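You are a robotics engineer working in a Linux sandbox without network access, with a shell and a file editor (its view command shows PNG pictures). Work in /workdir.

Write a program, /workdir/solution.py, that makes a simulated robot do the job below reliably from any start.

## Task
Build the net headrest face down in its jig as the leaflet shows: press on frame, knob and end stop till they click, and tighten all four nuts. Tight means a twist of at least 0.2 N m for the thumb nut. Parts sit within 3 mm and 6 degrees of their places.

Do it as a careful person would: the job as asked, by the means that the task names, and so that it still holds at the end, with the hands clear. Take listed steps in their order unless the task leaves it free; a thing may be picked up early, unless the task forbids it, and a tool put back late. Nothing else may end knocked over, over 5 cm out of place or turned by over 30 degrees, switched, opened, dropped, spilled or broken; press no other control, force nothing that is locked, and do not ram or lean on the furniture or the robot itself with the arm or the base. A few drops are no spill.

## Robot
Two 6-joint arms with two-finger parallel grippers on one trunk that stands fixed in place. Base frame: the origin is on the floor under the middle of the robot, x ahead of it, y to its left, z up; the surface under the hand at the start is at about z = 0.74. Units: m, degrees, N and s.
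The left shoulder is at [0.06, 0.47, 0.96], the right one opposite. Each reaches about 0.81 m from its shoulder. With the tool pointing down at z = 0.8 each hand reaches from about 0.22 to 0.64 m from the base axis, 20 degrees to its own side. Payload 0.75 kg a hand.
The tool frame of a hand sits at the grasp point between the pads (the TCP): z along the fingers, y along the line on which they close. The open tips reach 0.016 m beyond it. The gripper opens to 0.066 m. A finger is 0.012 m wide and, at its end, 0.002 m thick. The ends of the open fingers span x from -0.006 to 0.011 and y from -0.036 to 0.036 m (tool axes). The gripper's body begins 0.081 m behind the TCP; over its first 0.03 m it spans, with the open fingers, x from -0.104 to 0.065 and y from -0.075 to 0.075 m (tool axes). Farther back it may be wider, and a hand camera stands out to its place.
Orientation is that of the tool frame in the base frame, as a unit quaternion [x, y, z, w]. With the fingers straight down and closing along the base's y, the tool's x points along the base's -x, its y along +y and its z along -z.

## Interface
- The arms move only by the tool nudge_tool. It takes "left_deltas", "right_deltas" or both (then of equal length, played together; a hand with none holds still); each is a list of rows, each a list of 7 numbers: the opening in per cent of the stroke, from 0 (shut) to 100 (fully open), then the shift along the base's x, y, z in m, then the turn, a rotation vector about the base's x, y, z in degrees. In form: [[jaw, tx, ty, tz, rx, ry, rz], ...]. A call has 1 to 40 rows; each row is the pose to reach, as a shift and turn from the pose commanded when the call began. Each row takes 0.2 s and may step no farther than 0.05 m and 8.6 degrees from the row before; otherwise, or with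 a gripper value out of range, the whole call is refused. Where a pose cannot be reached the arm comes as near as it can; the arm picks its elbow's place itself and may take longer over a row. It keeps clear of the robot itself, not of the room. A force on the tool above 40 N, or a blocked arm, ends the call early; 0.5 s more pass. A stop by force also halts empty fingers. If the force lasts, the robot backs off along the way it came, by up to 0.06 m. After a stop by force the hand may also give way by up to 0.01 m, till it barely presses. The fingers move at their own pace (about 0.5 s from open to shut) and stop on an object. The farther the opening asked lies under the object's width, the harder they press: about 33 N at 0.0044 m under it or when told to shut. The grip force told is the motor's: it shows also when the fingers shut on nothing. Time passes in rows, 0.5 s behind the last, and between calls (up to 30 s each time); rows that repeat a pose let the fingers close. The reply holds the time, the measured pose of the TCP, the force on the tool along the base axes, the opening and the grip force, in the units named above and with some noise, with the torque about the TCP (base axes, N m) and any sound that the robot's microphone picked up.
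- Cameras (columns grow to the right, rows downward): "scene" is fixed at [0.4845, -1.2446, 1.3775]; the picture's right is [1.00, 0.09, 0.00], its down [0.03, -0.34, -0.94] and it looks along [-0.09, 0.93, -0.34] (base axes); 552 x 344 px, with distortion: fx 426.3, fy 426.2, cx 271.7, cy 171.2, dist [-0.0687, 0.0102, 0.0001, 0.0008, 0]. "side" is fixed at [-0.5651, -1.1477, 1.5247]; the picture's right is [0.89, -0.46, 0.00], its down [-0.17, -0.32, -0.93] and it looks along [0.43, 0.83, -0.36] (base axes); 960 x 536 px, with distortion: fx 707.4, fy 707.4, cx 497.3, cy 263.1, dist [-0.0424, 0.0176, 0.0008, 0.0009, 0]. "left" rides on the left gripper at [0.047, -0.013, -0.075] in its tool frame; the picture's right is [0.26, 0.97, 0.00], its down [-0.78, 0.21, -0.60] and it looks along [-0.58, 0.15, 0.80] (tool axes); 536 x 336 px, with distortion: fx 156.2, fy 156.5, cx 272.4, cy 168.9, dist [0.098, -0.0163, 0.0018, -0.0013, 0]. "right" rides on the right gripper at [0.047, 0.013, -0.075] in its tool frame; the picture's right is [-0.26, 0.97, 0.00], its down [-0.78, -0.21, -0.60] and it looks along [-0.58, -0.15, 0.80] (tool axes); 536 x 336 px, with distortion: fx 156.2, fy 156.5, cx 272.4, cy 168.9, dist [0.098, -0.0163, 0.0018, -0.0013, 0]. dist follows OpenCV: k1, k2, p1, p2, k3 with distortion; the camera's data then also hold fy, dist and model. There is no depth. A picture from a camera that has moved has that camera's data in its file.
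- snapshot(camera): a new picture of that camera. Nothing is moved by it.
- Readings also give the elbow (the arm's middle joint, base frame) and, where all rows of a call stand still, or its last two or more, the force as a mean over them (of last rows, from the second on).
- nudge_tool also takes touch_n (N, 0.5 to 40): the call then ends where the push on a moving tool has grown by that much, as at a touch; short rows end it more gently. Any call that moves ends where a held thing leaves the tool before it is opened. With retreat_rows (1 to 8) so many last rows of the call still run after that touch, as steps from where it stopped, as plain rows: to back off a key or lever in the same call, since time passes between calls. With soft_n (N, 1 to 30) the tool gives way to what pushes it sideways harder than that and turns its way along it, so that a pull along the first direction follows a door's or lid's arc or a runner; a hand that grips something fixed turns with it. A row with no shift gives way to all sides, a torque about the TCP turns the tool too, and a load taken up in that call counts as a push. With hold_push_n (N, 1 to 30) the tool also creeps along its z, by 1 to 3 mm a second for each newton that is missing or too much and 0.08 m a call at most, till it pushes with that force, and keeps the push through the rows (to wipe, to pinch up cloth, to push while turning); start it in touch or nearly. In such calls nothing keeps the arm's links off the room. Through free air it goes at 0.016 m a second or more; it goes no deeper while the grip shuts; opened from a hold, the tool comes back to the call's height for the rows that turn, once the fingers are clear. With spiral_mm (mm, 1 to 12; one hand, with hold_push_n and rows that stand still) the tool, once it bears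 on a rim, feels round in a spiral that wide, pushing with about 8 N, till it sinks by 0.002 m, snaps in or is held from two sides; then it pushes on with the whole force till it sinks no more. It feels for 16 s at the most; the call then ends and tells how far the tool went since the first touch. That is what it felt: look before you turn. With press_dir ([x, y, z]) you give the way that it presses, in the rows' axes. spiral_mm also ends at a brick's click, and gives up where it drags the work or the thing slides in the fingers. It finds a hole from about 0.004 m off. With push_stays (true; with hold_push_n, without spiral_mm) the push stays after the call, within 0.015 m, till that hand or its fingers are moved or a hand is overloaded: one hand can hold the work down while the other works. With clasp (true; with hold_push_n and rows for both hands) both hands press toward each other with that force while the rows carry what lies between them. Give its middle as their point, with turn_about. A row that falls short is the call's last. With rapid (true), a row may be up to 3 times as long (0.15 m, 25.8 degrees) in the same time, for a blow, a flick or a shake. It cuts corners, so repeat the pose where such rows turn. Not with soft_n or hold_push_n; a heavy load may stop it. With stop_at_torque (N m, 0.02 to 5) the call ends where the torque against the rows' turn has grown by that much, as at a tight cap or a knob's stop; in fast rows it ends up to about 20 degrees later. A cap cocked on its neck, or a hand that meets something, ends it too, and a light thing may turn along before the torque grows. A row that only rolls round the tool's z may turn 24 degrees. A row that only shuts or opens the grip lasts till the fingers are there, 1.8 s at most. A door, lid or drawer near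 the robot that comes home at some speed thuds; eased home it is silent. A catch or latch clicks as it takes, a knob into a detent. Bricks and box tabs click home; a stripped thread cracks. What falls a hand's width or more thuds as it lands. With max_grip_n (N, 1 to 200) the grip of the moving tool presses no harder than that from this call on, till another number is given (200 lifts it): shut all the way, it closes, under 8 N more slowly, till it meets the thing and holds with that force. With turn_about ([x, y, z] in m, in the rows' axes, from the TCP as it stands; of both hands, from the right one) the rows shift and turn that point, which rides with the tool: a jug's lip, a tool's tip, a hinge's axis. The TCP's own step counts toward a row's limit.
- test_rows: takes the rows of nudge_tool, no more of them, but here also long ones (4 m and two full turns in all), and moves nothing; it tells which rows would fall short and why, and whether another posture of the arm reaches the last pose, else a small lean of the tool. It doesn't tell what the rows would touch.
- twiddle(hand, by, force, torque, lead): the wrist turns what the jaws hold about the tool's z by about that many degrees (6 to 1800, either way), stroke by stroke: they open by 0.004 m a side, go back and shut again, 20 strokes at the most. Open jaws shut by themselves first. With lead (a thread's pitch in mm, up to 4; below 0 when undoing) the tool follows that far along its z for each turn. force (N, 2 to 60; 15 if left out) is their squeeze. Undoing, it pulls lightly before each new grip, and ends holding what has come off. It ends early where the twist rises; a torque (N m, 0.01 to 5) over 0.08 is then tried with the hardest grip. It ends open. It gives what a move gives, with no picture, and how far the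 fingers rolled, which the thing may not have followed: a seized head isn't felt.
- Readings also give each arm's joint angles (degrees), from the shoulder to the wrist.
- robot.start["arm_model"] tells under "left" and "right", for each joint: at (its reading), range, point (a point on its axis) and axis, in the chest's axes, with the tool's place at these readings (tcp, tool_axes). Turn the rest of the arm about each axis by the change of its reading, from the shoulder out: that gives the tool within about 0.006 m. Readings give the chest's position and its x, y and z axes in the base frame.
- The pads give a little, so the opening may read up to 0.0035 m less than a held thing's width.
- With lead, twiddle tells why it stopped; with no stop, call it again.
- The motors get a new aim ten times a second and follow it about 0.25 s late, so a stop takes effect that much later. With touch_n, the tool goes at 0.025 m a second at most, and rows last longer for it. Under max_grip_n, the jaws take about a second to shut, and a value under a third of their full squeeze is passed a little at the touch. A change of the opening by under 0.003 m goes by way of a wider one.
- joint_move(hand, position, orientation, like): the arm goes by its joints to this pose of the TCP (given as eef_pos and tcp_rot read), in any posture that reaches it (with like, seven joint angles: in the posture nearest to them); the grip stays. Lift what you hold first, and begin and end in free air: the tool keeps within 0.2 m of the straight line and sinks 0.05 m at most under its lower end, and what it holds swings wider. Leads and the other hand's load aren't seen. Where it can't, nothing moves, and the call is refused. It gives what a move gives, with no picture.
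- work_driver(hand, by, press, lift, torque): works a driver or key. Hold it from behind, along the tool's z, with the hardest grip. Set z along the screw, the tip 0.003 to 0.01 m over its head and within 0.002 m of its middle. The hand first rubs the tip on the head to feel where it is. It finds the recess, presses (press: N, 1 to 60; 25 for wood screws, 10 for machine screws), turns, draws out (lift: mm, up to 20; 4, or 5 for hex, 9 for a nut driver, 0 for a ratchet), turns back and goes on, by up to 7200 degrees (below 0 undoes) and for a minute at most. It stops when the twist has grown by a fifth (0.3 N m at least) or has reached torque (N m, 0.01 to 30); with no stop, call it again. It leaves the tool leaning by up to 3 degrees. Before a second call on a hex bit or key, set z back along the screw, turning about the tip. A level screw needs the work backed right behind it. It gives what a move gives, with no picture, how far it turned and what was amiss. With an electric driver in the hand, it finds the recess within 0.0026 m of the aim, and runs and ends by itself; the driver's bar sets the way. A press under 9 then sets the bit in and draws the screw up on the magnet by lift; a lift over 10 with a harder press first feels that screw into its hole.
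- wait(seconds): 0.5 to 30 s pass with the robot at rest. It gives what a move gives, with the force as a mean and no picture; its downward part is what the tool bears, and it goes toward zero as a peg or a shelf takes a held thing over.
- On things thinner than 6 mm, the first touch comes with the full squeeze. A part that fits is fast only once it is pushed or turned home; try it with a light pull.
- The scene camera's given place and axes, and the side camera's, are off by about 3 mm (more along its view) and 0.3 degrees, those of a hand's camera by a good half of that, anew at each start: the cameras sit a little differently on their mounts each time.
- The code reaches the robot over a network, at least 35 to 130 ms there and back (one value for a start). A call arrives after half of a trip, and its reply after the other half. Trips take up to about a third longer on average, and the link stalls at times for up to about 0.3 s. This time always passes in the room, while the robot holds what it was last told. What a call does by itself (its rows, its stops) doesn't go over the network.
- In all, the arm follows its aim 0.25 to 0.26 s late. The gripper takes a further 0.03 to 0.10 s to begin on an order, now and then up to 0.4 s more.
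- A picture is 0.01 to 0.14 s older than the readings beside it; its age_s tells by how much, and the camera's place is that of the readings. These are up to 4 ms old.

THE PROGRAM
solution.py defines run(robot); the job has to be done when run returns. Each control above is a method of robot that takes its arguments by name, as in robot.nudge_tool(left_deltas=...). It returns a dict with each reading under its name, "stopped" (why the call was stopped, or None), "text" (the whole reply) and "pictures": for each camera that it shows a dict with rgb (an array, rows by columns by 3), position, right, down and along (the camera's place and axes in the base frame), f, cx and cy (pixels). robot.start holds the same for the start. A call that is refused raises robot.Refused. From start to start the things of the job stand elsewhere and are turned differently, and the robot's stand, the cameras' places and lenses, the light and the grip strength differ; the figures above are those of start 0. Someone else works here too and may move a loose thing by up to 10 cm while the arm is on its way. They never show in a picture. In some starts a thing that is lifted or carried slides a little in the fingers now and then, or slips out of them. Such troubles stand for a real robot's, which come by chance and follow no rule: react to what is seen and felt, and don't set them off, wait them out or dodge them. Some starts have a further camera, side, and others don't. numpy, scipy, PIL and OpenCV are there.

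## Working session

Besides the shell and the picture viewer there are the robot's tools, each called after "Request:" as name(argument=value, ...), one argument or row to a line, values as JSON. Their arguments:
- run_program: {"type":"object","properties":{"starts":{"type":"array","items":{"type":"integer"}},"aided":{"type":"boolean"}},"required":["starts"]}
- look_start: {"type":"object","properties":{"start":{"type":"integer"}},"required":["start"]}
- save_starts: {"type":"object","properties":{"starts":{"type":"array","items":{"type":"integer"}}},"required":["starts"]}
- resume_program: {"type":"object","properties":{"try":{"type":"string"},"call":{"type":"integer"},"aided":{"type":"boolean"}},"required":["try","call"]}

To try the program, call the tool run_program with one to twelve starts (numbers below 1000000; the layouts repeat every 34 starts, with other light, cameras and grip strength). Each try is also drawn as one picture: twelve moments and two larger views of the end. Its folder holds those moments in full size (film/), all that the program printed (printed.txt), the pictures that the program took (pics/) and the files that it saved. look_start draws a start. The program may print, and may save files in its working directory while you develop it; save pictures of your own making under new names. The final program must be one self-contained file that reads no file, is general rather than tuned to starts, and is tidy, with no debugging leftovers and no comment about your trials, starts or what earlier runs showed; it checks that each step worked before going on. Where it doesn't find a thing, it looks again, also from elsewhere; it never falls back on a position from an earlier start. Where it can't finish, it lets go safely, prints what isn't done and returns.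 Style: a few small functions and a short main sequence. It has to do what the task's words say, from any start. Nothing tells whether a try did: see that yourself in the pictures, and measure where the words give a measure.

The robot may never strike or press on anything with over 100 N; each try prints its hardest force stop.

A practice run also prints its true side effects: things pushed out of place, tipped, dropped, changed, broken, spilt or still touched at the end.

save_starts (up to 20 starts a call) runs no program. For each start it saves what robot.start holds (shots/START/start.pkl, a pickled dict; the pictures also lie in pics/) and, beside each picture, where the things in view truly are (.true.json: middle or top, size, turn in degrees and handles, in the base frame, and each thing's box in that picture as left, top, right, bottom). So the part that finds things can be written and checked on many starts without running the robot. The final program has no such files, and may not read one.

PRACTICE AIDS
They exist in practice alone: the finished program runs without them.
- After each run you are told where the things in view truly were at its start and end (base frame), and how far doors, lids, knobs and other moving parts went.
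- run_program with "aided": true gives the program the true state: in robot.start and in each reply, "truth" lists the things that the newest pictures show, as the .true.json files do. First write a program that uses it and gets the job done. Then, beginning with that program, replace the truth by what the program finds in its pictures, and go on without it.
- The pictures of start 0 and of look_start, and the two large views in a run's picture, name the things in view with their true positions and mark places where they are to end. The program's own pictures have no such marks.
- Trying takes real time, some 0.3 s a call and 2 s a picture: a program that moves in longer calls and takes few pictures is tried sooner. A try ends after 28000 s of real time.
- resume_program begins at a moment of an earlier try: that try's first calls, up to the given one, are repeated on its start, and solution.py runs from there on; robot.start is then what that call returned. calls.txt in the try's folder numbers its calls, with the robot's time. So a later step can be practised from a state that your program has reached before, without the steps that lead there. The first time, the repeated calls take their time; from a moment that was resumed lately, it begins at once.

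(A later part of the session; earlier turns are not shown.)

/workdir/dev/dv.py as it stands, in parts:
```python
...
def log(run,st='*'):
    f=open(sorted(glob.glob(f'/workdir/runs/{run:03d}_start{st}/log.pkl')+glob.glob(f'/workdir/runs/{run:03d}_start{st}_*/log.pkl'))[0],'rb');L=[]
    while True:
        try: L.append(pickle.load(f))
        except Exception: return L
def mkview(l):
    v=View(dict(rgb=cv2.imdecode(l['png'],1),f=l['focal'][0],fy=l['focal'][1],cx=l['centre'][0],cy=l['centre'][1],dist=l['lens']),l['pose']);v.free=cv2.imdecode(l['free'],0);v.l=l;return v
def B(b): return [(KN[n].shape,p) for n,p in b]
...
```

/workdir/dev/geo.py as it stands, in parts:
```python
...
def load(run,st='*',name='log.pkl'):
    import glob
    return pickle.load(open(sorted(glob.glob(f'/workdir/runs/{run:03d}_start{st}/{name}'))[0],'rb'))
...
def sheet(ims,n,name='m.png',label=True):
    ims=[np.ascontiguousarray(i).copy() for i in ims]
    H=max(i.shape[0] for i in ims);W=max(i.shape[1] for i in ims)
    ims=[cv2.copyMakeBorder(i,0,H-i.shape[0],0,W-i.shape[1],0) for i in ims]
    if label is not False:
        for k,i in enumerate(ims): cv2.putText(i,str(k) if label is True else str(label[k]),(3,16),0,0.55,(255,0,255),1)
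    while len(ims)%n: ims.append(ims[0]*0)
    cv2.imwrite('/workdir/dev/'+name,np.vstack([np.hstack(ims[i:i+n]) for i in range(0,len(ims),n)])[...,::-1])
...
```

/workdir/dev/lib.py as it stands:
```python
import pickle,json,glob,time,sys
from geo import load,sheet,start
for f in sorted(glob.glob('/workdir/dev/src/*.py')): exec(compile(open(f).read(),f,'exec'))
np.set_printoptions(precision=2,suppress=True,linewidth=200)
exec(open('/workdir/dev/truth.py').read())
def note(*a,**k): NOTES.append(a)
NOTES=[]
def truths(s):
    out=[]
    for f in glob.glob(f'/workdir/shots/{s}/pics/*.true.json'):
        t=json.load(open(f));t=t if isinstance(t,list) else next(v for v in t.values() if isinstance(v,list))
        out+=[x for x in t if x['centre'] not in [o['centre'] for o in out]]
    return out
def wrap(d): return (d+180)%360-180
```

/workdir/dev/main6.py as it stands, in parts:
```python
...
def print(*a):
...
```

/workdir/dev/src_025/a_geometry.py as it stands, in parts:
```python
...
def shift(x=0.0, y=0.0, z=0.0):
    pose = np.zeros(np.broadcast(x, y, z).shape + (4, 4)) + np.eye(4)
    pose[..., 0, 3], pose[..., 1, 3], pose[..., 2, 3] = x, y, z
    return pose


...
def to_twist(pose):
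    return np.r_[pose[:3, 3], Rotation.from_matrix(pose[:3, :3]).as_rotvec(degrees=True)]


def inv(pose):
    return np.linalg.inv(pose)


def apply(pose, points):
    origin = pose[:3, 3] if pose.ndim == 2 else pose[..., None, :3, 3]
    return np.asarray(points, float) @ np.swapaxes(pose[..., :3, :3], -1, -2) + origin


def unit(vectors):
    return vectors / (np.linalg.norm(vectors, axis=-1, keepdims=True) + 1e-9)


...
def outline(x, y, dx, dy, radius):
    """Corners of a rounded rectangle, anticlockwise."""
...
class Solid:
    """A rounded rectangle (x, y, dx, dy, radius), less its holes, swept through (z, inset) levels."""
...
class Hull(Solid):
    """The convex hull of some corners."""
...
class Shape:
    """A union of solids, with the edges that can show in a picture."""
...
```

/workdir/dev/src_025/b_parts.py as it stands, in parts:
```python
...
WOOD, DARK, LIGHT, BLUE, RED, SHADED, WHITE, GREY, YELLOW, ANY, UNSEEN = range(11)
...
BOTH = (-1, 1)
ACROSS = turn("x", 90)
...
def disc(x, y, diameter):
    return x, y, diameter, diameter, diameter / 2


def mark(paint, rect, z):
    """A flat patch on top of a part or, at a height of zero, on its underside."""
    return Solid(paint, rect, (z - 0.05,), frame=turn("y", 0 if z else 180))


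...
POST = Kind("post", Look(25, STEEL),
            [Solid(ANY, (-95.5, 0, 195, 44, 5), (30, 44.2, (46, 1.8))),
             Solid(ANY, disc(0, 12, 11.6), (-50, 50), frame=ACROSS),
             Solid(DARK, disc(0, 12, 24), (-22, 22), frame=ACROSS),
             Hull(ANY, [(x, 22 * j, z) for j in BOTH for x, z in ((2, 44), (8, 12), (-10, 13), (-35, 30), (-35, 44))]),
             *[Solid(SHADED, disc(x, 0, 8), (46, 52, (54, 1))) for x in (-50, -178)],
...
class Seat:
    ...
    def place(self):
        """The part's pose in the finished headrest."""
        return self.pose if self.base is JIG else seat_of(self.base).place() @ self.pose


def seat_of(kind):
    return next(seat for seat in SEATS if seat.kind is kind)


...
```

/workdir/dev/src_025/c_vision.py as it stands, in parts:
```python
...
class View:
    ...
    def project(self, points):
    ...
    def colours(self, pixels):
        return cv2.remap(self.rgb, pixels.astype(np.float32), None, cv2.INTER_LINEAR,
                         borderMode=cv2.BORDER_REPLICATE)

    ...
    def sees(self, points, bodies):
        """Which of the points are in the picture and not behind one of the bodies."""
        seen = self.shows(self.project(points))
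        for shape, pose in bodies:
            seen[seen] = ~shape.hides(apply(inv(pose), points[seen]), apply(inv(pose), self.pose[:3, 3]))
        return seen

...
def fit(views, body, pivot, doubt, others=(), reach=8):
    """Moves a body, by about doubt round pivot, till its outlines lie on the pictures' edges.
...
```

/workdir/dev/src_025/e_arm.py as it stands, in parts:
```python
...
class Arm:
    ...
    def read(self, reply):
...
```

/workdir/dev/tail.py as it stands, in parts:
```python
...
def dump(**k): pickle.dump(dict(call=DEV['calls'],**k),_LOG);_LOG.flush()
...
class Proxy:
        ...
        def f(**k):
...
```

View /workdir/dev/m.png

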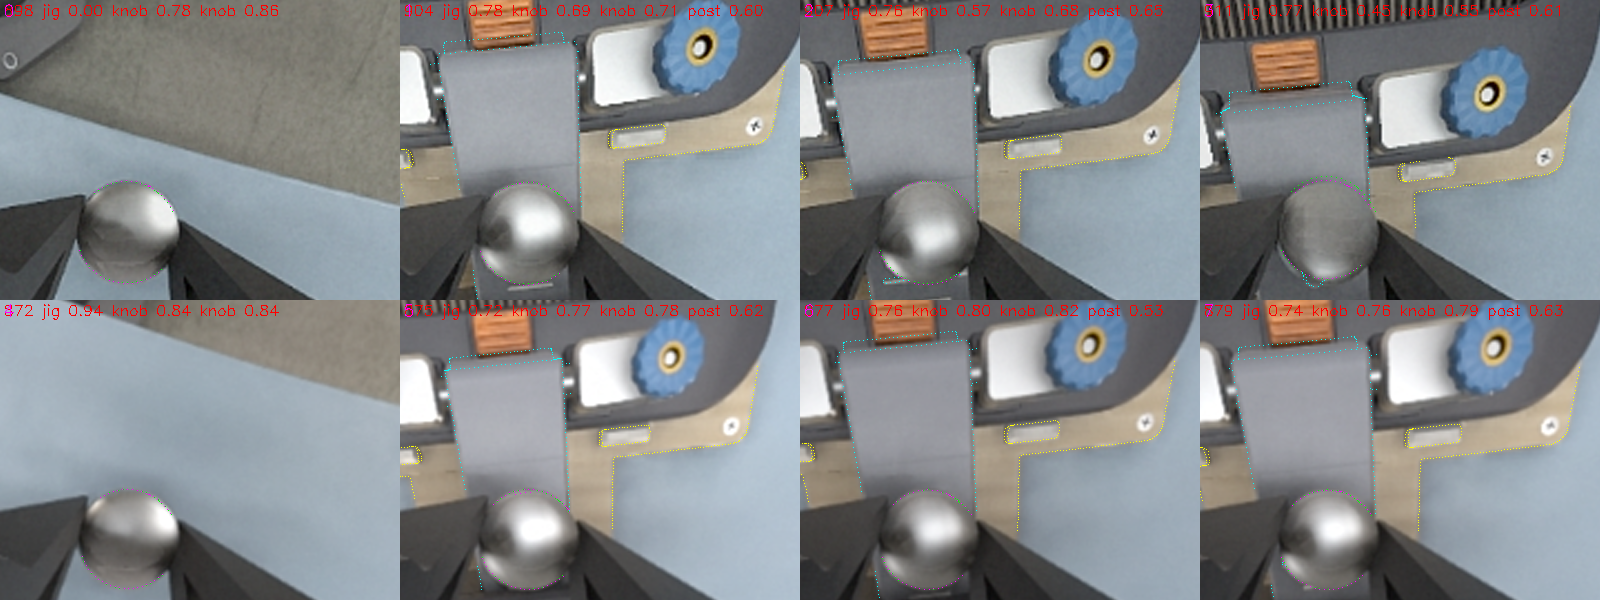

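```bash
cd /workdir/dev; cat > a.py <<'E'
from dv import *
for run,s in ((23,60),(23,63),(24,44),(25,43),(25,48),(25,51),(25,53),(25,54)):
    L=log(run,s);N=open(f'/workdir/runs/{run:03d}_start{s}/notes.txt').read().split('\n')
    st={n.split()[5]:int(n.split()[0]) for n in N[::-1] if '== step' in n}
    F=[f for f in L if f['kind']=='fit' and f['bodies'][0][0]=='post' and f['call']>st['end'] and 'sight' in f['by']]
    pin=lambda p:apply(p,[-50,0,46])
    print(run,s,'prior',pin(F[0]['bodies'][0][1]).round(1),'end',np.mean([pin(f['move']@f['bodies'][0][1]) for f in F if f['call']<st['knob']],0).round(1),'knob',*[pin(f['move']@f['bodies'][0][1]).round(1) for f in F if f['call']>st['knob']][:3])
    i=[k for k,n in enumerate(N) if '== step' in n and n.split()[5]=='clamp'][0];print('    post',[n for n in N[i-4:i] if 'truth' in n or 'rest' in n], [n for n in N[-6:] if 'truth' in n])
E
python a.py
```

```text
23 60 prior [-90.5   0.2  92.2] end [-92.2  -0.8  91.9] knob [-91.6  -1.1  92.8] [-91.5  -0.9  92.9] [-91.3  -0.7  92.3]
    post ['353 707s rest [1.4 0.6 0.2 -0.6 0.3 -0.4] 0.69', '353 707s truth [-131.0 0.0 73.0] 0.00 0 [46.0 100.0]'] ['830 1903s truth [1.0 1.0 55.0] 0.00 0 [26.0 84.0]', '833 1907s truth [-91.0 -1.0 106.0] -7.00 0 [92.0 120.0]', '833 1907s truth [-91.0 -1.0 106.0] -7.00 0 [92.0 120.0]']
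23 63 prior [-92.    0.9  92.2] end [-92.6  -0.7  92.1] knob [-93.3   0.6  92.4] [-93.3   0.7  92.2] [-92.8   0.6  92.4]
    post ['382 791s rest [-0.8 1.3 -0.3 -0.3 0.4 -0.1] 0.67', '382 791s truth [-132.0 0.0 73.0] 0.00 0 [46.0 100.0]'] ['984 2155s truth [0.0 0.0 55.0] 0.00 0 [26.0 84.0]', '987 2159s truth [-92.0 -1.0 106.0] 102.00 0 [92.0 120.0]', '987 2159s truth [-92.0 -1.0 106.0] 102.00 0 [92.0 120.0]']
24 44 prior [-91.    0.3  92.2] end [-91.2   0.2  92.3] knob [-90.   -0.5  92.4] [-89.8  -0.5  92.7] [-89.6  -0.9  92.1]
    post ['633 1448s rest [1.0 1.3 0.5 -0.2 0.3 0.3] 0.70', '633 1448s truth [-129.0 -5.0 73.0] 0.00 0 [46.0 100.0]'] ['1345 2771s truth [-179.0 85.0 14.0] 254.00 180 [0.0 28.0]']
25 43 prior [-91.2  -1.1  92.2] end [-91.8   1.   92.1] knob [-92.1  -0.   92.2] [-92.4   0.1  92.1] [-92.2   0.   92.1]
    post ['419 938s rest [1.0 -0.1 0.3 -0.1 -0.0 -0.4] 0.68', '419 938s truth [-131.0 0.0 73.0] -1.00 0 [46.0 100.0]'] ['975 2293s truth [-91.0 0.0 106.0] 265.00 0 [92.0 120.0]']
25 48 prior [-89.3  -0.1  92.2] end [-91.9   0.2  92.9] knob [-90.7   0.1  93.2] [-89.   -0.   93.9] [-88.6   0.1  94. ]
    post ['325 723s rest [2.2 0.8 -0.5 0.5 -1.3 0.6] 0.76', '325 723s truth [-131.0 0.0 73.0] 0.00 0 [46.0 100.0]'] []
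25 51 prior [-92.7  -0.2  92.2] end [-92.2   0.3  92.4] knob [-92.6  -0.2  92.2] [-93.2  -0.3  92. ] [-93.1   0.1  92.1]
    post ['369 811s rest [-1.3 0.9 1.2 -2.5 -0.4 -0.4] 0.51', '369 811s truth [-133.0 -1.0 73.0] 0.00 0 [46.0 100.0]'] ['919 2179s truth [-92.0 0.0 106.0] -54.00 0 [92.0 120.0]']
25 53 prior [-91.   -0.1  92.2] end [-91.8  -0.6  92.2] knob [-92.1  -0.   92.3] [-92.2  -0.   92.3] [-92.1  -0.3  92.4]
    post ['366 794s rest [0.3 1.0 0.0 -0.1 0.2 -0.1] 0.58', '366 794s truth [-131.0 0.0 73.0] 0.00 0 [46.0 100.0]'] ['924 2333s truth [-92.0 -1.0 106.0] 247.00 0 [92.0 120.0]']
25 54 prior [-90.5   0.5  92.2] end [-92.4   1.   93.1] knob [-91.1   0.9  93.4] [-89.8   0.7  93.8] [-91.1   0.9  93.6]
    post ['321 691s rest [1.6 1.3 0.7 -1.4 -0.6 0.9] 0.61', '321 691s truth [-131.0 1.0 73.0] 0.00 0 [46.0 100.0]'] ['908 2069s truth [-92.0 -1.0 106.0] 62.00 0 [92.0 120.0]']
```

```bash
cd /workdir/dev; cat mo.py | head -60; cat > a.py <<'E'
from dv import *
A=[]
def crop(v,p,body,others,size=(530,400),r=45,draw=True):
    c=v.project(np.array(p,float));k=size[0]/(2*r*156/np.linalg.norm(v.pose[:3,3]-p)*1.15);o=np.array(size)/2-k*c
    im=cv2.warpAffine((255*(v.rgb/255)**0.75).astype('u1'),np.array([[k,0,o[0]],[0,k,o[1]]]),size,flags=cv2.INTER_CUBIC)
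    if draw:
        for u in (v.project(v.outline(*body,others)[:,:3])*k+o).round().astype(int): cv2.circle(im,tuple(map(int,u)),1,(255,255,0),-1)
    return im
for run,s,cs in ((25,54,(848,852,862,875)),(25,48,(873,887,900)),(25,43,(938,952))):
    L=log(run,s)
    for c in cs:
        l=[l for l in L if l['kind']=='view' and l['call']<=c+2][-1];v=mkview(l);F=[f for f in L if f['kind']=='fit' and f['pic']==l['call']];v.pose=F[-1]['pose']
        A.append(crop(v,[-70,0,90],(POST.shape,seat_of(POST).place()),[b for b in B(F[-1]['others']) if b[0] is not POST.shape],r=55))
sheet(A,3)
E
python a.py
```

```text
from dv import *
def data(name,by,runs,step=1):
    D=[]
    for r,s in runs:
        L=log(r,s);V={l['call']:l for l in L if l['kind']=='view'};seen=set()
        for f in L:
            if f['kind']=='fit' and f['bodies'][0][0]==name and f['by'][-2] in by and f['share']>.25 and f['pic'] not in seen:
                seen.add(f['pic']);D.append((V[f['pic']],f,s))
    o=[]
    for l,f,s in D[::step]: v=mkview(l);v.pose=f['pose'];o.append((v,f,s))
    return o
R23=[(23,s) for s in (42,58,60,63,35)]
def score(shape,D,flat=True):
    sh=[]
    for v,f,s in D:
        p=f['move']@f['bodies'][0][1];k=KN[f['bodies'][0][0]];p=levelled(k,k.rest,p)
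        sh.append(fit([v],(shape,p),shift(*apply(p,k.middle)),[1.5,1.5,.2,.1,.1,3],(),5)[1])
    return np.array(sh)
def tune(mk,p,D):
    p=np.array(p,float);best=score(Shape(*mk(*p)),D).mean();print(p,best)
    for st in (.8,.4):
        for i in range(len(p)):
            for d in (st,-st):
                while True:
                    q=p.copy();q[i]+=d
                    if q[i]<.05: break
                    s=score(Shape(*mk(*q)),D).mean()
                    if s>best+.001: best,p=s,q
                    else: break
    print(p,best,np.sort(score(Shape(*mk(*p)),D))[:6],flush=True)
if __name__=='__main__':
  if sys.argv[1]=='a':
    D=data('clamp',['pick_up'],R23,2);print(len(D))
    tune(lambda w,l,r,c,hy,hd:[Solid(ANY,(0,0,w,l,r),(0,13-c,(13,c))),mark(ANY,(0,0,w-2*c-.2,l-2*c-.2,max(r-c,.5)),13),*[mark(DARK,disc(0,hy,hd),13)]*4],[26,45,5,1.5,12,6.6],D)
  else:
    D=data('liner',['pick_up'],R23,2);print(len(D))
    tune(lambda w,h,d,g,gz:[Solid(WHITE, (0, h/2, w, h, 0), (-d/2, d/2), [disc(0, gz, g)], ACROSS)],[24,15.6,15.8,12,16],D)
def vis(v,shape,p,size=(260,260),pad=8):
    rows=v.outline(shape,p);e=Edges(v,rows,3);found=e.match(np.zeros(len(rows)),.7)[0]
    lo,hi=e.pixels.min(0)-pad,e.pixels.max(0)+pad;k=(np.array(size)/(hi-lo)).min();o=np.array(size)/2-k*(lo+hi)/2
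    im=cv2.warpAffine(v.rgb.astype('u1'),np.array([[k,0,o[0]],[0,k,o[1]]]),size,flags=cv2.INTER_CUBIC)
    for u,f in zip((e.pixels*k+o).round().astype(int),found): cv2.circle(im,tuple(map(int,u)),1,(0,200,0) if f>.5 else (255,0,0),-1)
    return im
```

View /workdir/dev/m.png

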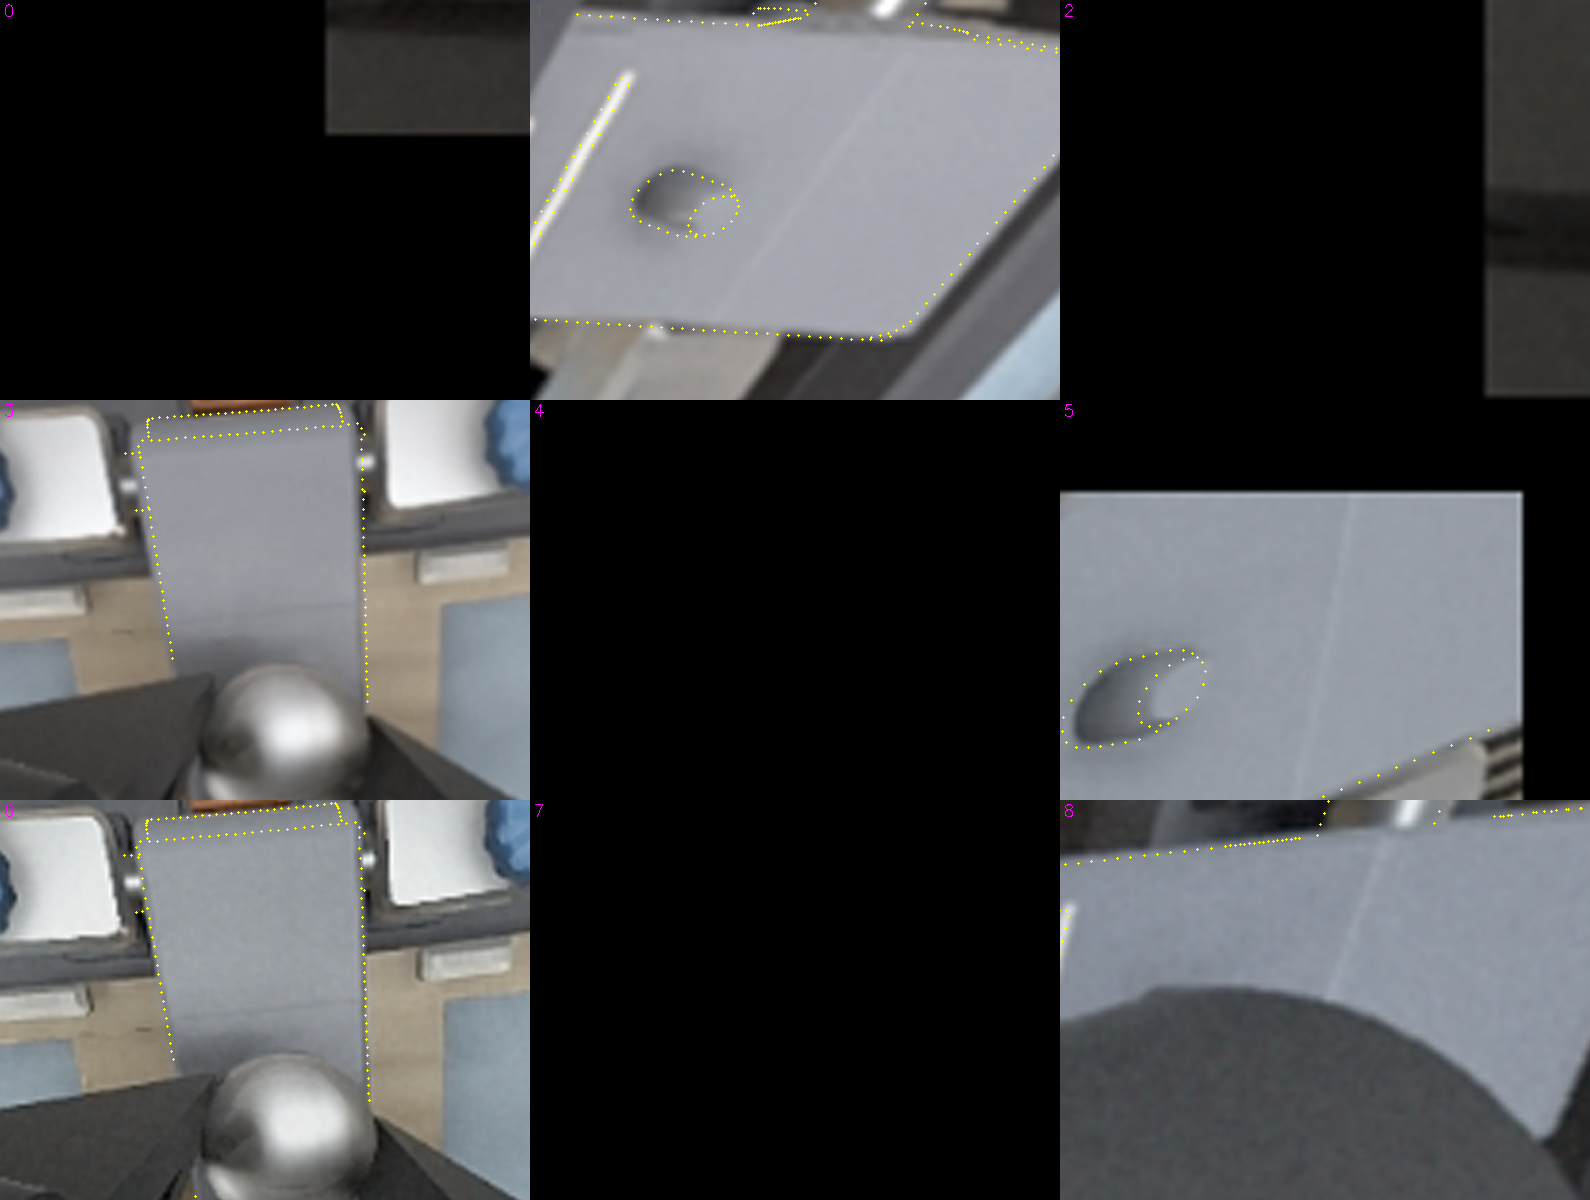

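```bash
cd /workdir/dev; cat > a.py <<'E'
from dv import *
D=[]
for run,s in ((25,54),(25,48),(25,43),(25,51),(25,53)):
    L=log(run,s);N=open(f'/workdir/runs/{run:03d}_start{s}/notes.txt').read().split('\n')
    st={n.split()[5]:int(n.split()[0]) for n in N[::-1] if '== step' in n}
    for l in L:
        if l['kind']=='view':
            F=[f for f in L if f['kind']=='fit' and f['pic']==l['call']]
            if not F: continue
            P=[p for f in F for n,p in f['others']+f['bodies'] if n=='post']
            if not P: continue
            v=mkview(l);v.pose=F[-1]['pose'] if len(F)>1 else inv(F[0]['move'])@F[0]['pose'];v.l=None
            state='loose' if l['call']<st['post'] else 'held' if l['call']<st['clamp'] else 'seated'
            D.append((s,l['call'],state,dict(l,pose=v.pose),P[-1],[o for o in F[0]['others']+F[0]['bodies'] if o[0]!='post']))
pickle.dump(D,open('post.pkl','wb'));print(len(D))
E
python a.py; cat > a.py <<'E'
from dv import *
D=pickle.load(open('post.pkl','rb'));R=[]
for s,c,state,l,P,oth in D:
    v=mkview(l);e=apply(inv(P),v.pose[:3,3]);pts=apply(P,[[5,22,44],[5,-22,44],[-30,22*np.sign(e[1]),30],[8,23*np.sign(e[1]),15]])
    vis=v.sees(pts+[0,0,.5],B(oth))
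    d=e-[0,0,35];R.append((s,c,state,v,P,e,vis,np.linalg.norm(d),unit(d)))
A=[]
def rect(v,P,g,ax,k=7):
    im=(255*(v.colours(v.project(apply(P,g)))/255)**.8).astype('u1').copy()
    for i in range(0,g.shape[1],5*k): im[::6,i]=(255,0,0) if abs(g[0,i,0])<.1 else (255,255,0)
    for i in range(0,g.shape[0],5*k): im[i,::6]=(255,255,0)
    return im
x=np.arange(-50,20,1/7)
side=sorted([r for r in R if r[6][[0,1,3]].all() and r[2]!='held'],key=lambda r:-abs(r[8][1])**2/r[7])[:12:2]
for s,c,state,v,P,e,*_ in side:
    z=np.arange(50,-5,-1/7);g=np.stack(np.broadcast_arrays(x,22*np.sign(e[1]),z[:,None]),-1);A.append(rect(v,P,g,1));print(s,c,state,e)
top=sorted([r for r in R if r[6][:2].all() and r[2]=='seated'],key=lambda r:-abs(r[8][2])/r[7])[:12:4]
for s,c,state,v,P,e,*_ in top:
    y=np.arange(30,-25,-1/7);g=np.stack(np.broadcast_arrays(x,y[:,None],46),-1);A.append(rect(v,seat_of(POST).place(),g,1));print(s,c,state,e)
sheet(A,3)
E
python a.py
```

```text
1089
43 473 seated [-11.6  120.92 135.03]
54 434 seated [  7.23 -74.9  138.05]
54 431 seated [  7.56 -74.39 148.99]
48 466 seated [ 21.27  66.4  143.46]
48 469 seated [ 20.6   67.39 145.89]
54 429 seated [  9.1  -75.28 158.33]
48 1004 seated [-21.91   4.44 159.01]
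48 977 seated [-22.54   0.88 159.59]
48 1040 seated [-22.86   0.22 159.87]
```

View /workdir/dev/m.png

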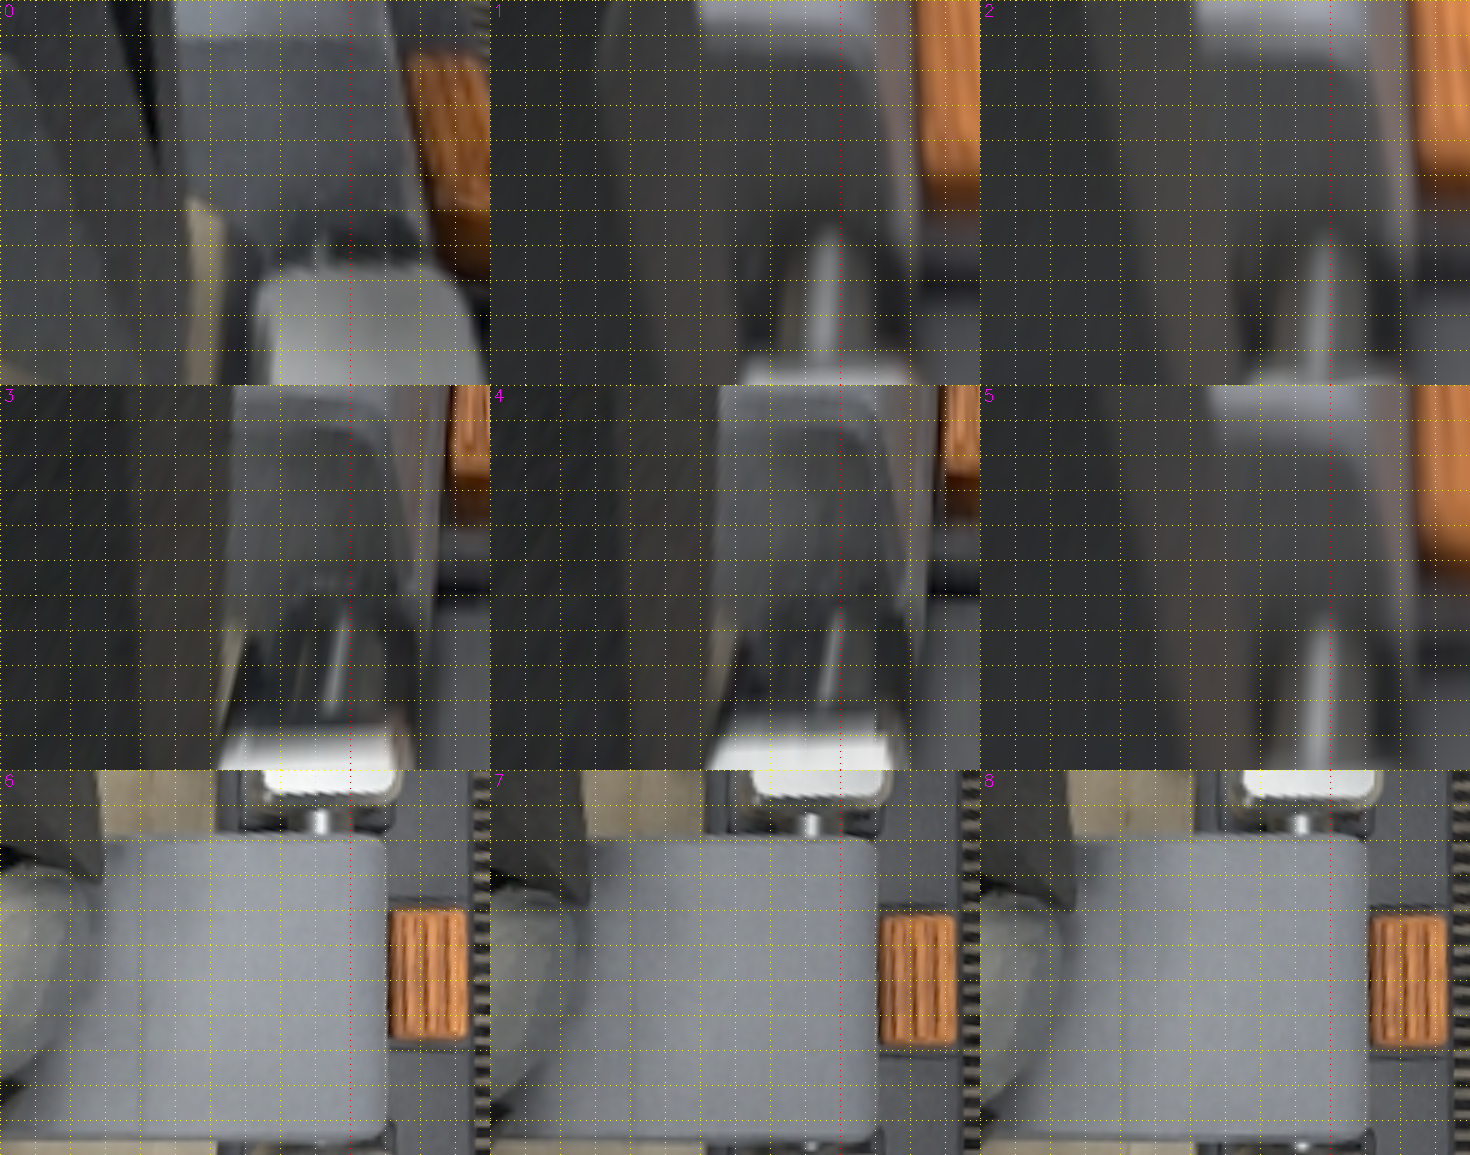

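```bash
cd /workdir/dev; cat > po.py <<'E'
from dv import *
D=pickle.load(open('post.pkl','rb'));S=[]
for s,c,state,l,P,oth in D:
    if state=='held' or (s==48 and c>905): continue
    v=mkview(l);P=seat_of(POST).place() if state=='seated' else P
    if np.linalg.norm(v.pose[:3,3]-apply(P,[-80,0,46]))<(230 if state=='seated' else 300) and v.sees(apply(P,[[0,0,47],[-50,10,47],[-185,10,47]]),B(oth)).sum()>=2: S.append((s,c,state,v,P,B([o for o in oth if np.linalg.norm(o[1][:3,3]-apply(P,[-80,0,46]))<150 and o[0] not in ('jig','net panel','cushion')])))
def mk(xe=2,x0=-193,w=44,c=1.8,r=5,hx=8,pin=8,m0=-65,mw=1.8,ml=32,hub=24,ux=-35):
    return Shape(Solid(ANY, ((xe+x0)/2, 0, xe-x0, w, r), (30, 46-c, (46, c))),
             Solid(ANY, disc(0, 12, 11.6), (-50, 50), frame=ACROSS),
             Solid(ANY, disc(0, 12, hub), (-w/2, w/2), frame=ACROSS),
             Hull(ANY, [(x, w/2 * j, z) for j in BOTH for x, z in ((xe, 46-c), (hx, 14.5), (-10, 13), (ux, 30), (ux, 46-c))]),
             *[Solid(SHADED, disc(x, 0, pin), (46, 52, (54, 1))) for x in (-50, -178)],
             *[mark(LIGHT, (x, 0, mw, ml, 0), 46) for x in (m0, m0-50, m0-100)])
def ev(shape,S):
    o=[]
    for s,c,state,v,P,oth in S:
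        pv=P@shift(-50,0,46);m,sh,_=fit([v],(shape,P),pv,[1,1,.4,.15,.15,.5],oth,5);o.append([sh,state=='seated',*to_twist(inv(pv)@m@pv)])
    o=np.array(o);k=o[:,1]>0;return o[:,0].mean(),o[k,0].mean(),o[~k,0].mean(),o[k,2:5].mean(0),o[k,2:5].std(0)
if __name__=='__main__':
    print(len(S),sum(s[2]=='seated' for s in S));S=S[::3]
    print('old',*ev(POST.shape,S))
    p=dict(xe=5.5,x0=-193,w=44,c=1.,r=3,hx=11.7,pin=8,m0=-65,mw=1.8,ml=32,hub=24,ux=-30);b=ev(mk(**p),S);print(*b)
    for k,st in (('xe',.7),('x0',1),('c',.5),('w',.6),('r',1.4),('pin',.5),('m0',.5),('mw',.4),('ml',1.5),('ux',4)):
        for d in (st,-st):
            while True:
                q=dict(p);q[k]+=d
                if k in('c','r','mw') and q[k]<.1: break
                e=ev(mk(**q),S)
                if e[0]>b[0]+.001: b,p=e,q;print(k,q[k],*b,flush=True)
                else: break
    print(p)
E
time python po.py
```

```text
151 146
old 0.6592018512551214 0.659124353795188 0.6630767242517882 [0.9  0.19 0.45] [0.81 0.64 0.44]
0.7068008291386111 0.708618797216256 0.6159024252563614 [ 0.68  0.15 -0.07] [0.79 0.66 0.51]
xe 4.8 0.7161080339094679 0.7180586699994345 0.6185762294111367 [0.86 0.13 0.05] [0.77 0.64 0.46]
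x0 -192 0.7188254500483109 0.7209419975539482 0.6129980747664558 [0.84 0.13 0.1 ] [0.78 0.64 0.44]
c 1.5 0.7328504737366712 0.7352167771525069 0.6145353029448933 [0.89 0.16 0.29] [0.79 0.64 0.4 ]
c 2.0 0.733900820490615 0.735788921115217 0.639495789260517 [0.93 0.2  0.48] [0.8  0.66 0.39]
ux -34 0.7404462945224833 0.7421354069289445 0.6559906741994239 [0.93 0.19 0.47] [0.8  0.66 0.39]
{'xe': 4.8, 'x0': -192, 'w': 44, 'c': 2.0, 'r': 3, 'hx': 11.7, 'pin': 8, 'm0': -65, 'mw': 1.8, 'ml': 32, 'hub': 24, 'ux': -34}
real	1m15.507s
user	1m52.357s
sys	0m0.678s
```

```bash
cd /workdir/dev; cat > a.py <<'E'
from po import *
sh=mk(**{'xe': 5.2, 'x0': -192, 'w': 44, 'c': 1.5, 'r': 3, 'hx': 11.7, 'ux': -34})
for st in (54,48,43,51,53):
    N=open(f'/workdir/runs/025_start{st}/notes.txt').read().split('\n');T=[(int(n.split()[0]),n.split()[4]) for n in N if '== step' in n];o={}
    for s,c,state,v,P,oth in S:
        if s!=st or state!='seated': continue
        pv=P@shift(-50,0,46);m,share,_=fit([v],(sh,P),pv,[1,1,.4,.15,.15,.5],oth,5);o.setdefault([b for a,b in T if a<c][-1],[]).append(to_twist(inv(pv)@m@pv)[[0,1,2,5]])
    print(st,'\n  '+' '.join(f"{k}:({' '.join('%.1f'%x for x in np.mean(a,0))})" for k,a in o.items()))
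E
python a.py; grep -h "post\|knob" /workdir/runs/025_start5[134]/*.txt | grep -v "^[0-9]" | head; ls /workdir/runs/025_start54
```

```text
54 
  8:(1.8 0.7 -0.2 -0.3) 9:(1.4 1.1 0.3 0.2) 10:(1.4 0.7 0.2 -0.1) 11:(1.3 0.6 -0.1 -0.1) 14:(0.7 -0.0 0.1 0.4) 19:(-0.2 0.6 0.1 0.4) 20:(-0.3 0.9 0.5 0.7) 21:(-0.1 0.6 0.8 0.7)
48 
  8:(2.8 -0.2 -0.3 0.5) 9:(1.8 0.2 0.3 -0.0) 10:(1.4 0.2 0.2 0.2) 11:(1.5 0.6 0.0 0.3) 12:(1.8 0.7 0.5 0.0) 15:(2.9 0.5 0.5 -0.1) 18:(0.2 1.3 -0.4 0.4) 19:(-0.1 -0.1 -0.5 0.8) 20:(0.2 0.2 0.6 0.7)
43 
  8:(0.6 -1.1 -0.3 -0.6) 9:(1.1 0.4 0.1 -0.2) 11:(0.4 0.7 -0.5 0.2) 13:(0.5 -0.6 0.6 0.1) 17:(0.2 -0.1 0.2 -0.5) 19:(-0.1 -0.1 -0.4 -0.6) 20:(-0.0 1.1 0.1 -0.5)
51 
  8:(-0.8 -0.2 -0.1 -0.5) 9:(-0.6 -0.8 0.4 -0.3) 10:(0.4 -1.1 0.8 0.0) 11:(0.2 -0.2 -0.5 -0.3) 12:(0.4 -0.6 0.3 -0.2) 13:(0.5 -0.6 0.6 0.1) 14:(0.6 0.6 -0.2 -0.2) 16:(0.4 1.0 0.8 -0.3) 17:(-0.2 0.2 -0.9 -0.3) 18:(-1.0 2.2 -0.5 0.3) 19:(0.3 0.1 -0.4 0.3)
53 
  8:(1.0 -0.1 -0.2 -0.1) 9:(1.6 -0.5 0.4 -0.1) 10:(1.5 -0.1 0.3 -0.1) 11:(1.2 -0.4 -0.4 -0.2) 13:(1.0 0.1 -0.3 -0.5) 15:(1.4 0.0 0.3 0.1) 17:(-0.1 0.5 0.4 -0.5)
calls.txt
film
film.png
log.pkl
notes.txt
pics
printed.txt
solution.py
state_123.pkl
state_161.pkl
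state_187.pkl
state_210.pkl
state_252.pkl
state_276.pkl
state_298.pkl
state_321.pkl
state_343.pkl
state_38.pkl
state_389.pkl
state_414.pkl
state_437.pkl
state_460.pkl
state_483.pkl
state_505.pkl
state_610.pkl
state_704.pkl
state_778.pkl
state_840.pkl
state_862.pkl
state_99.pkl
```

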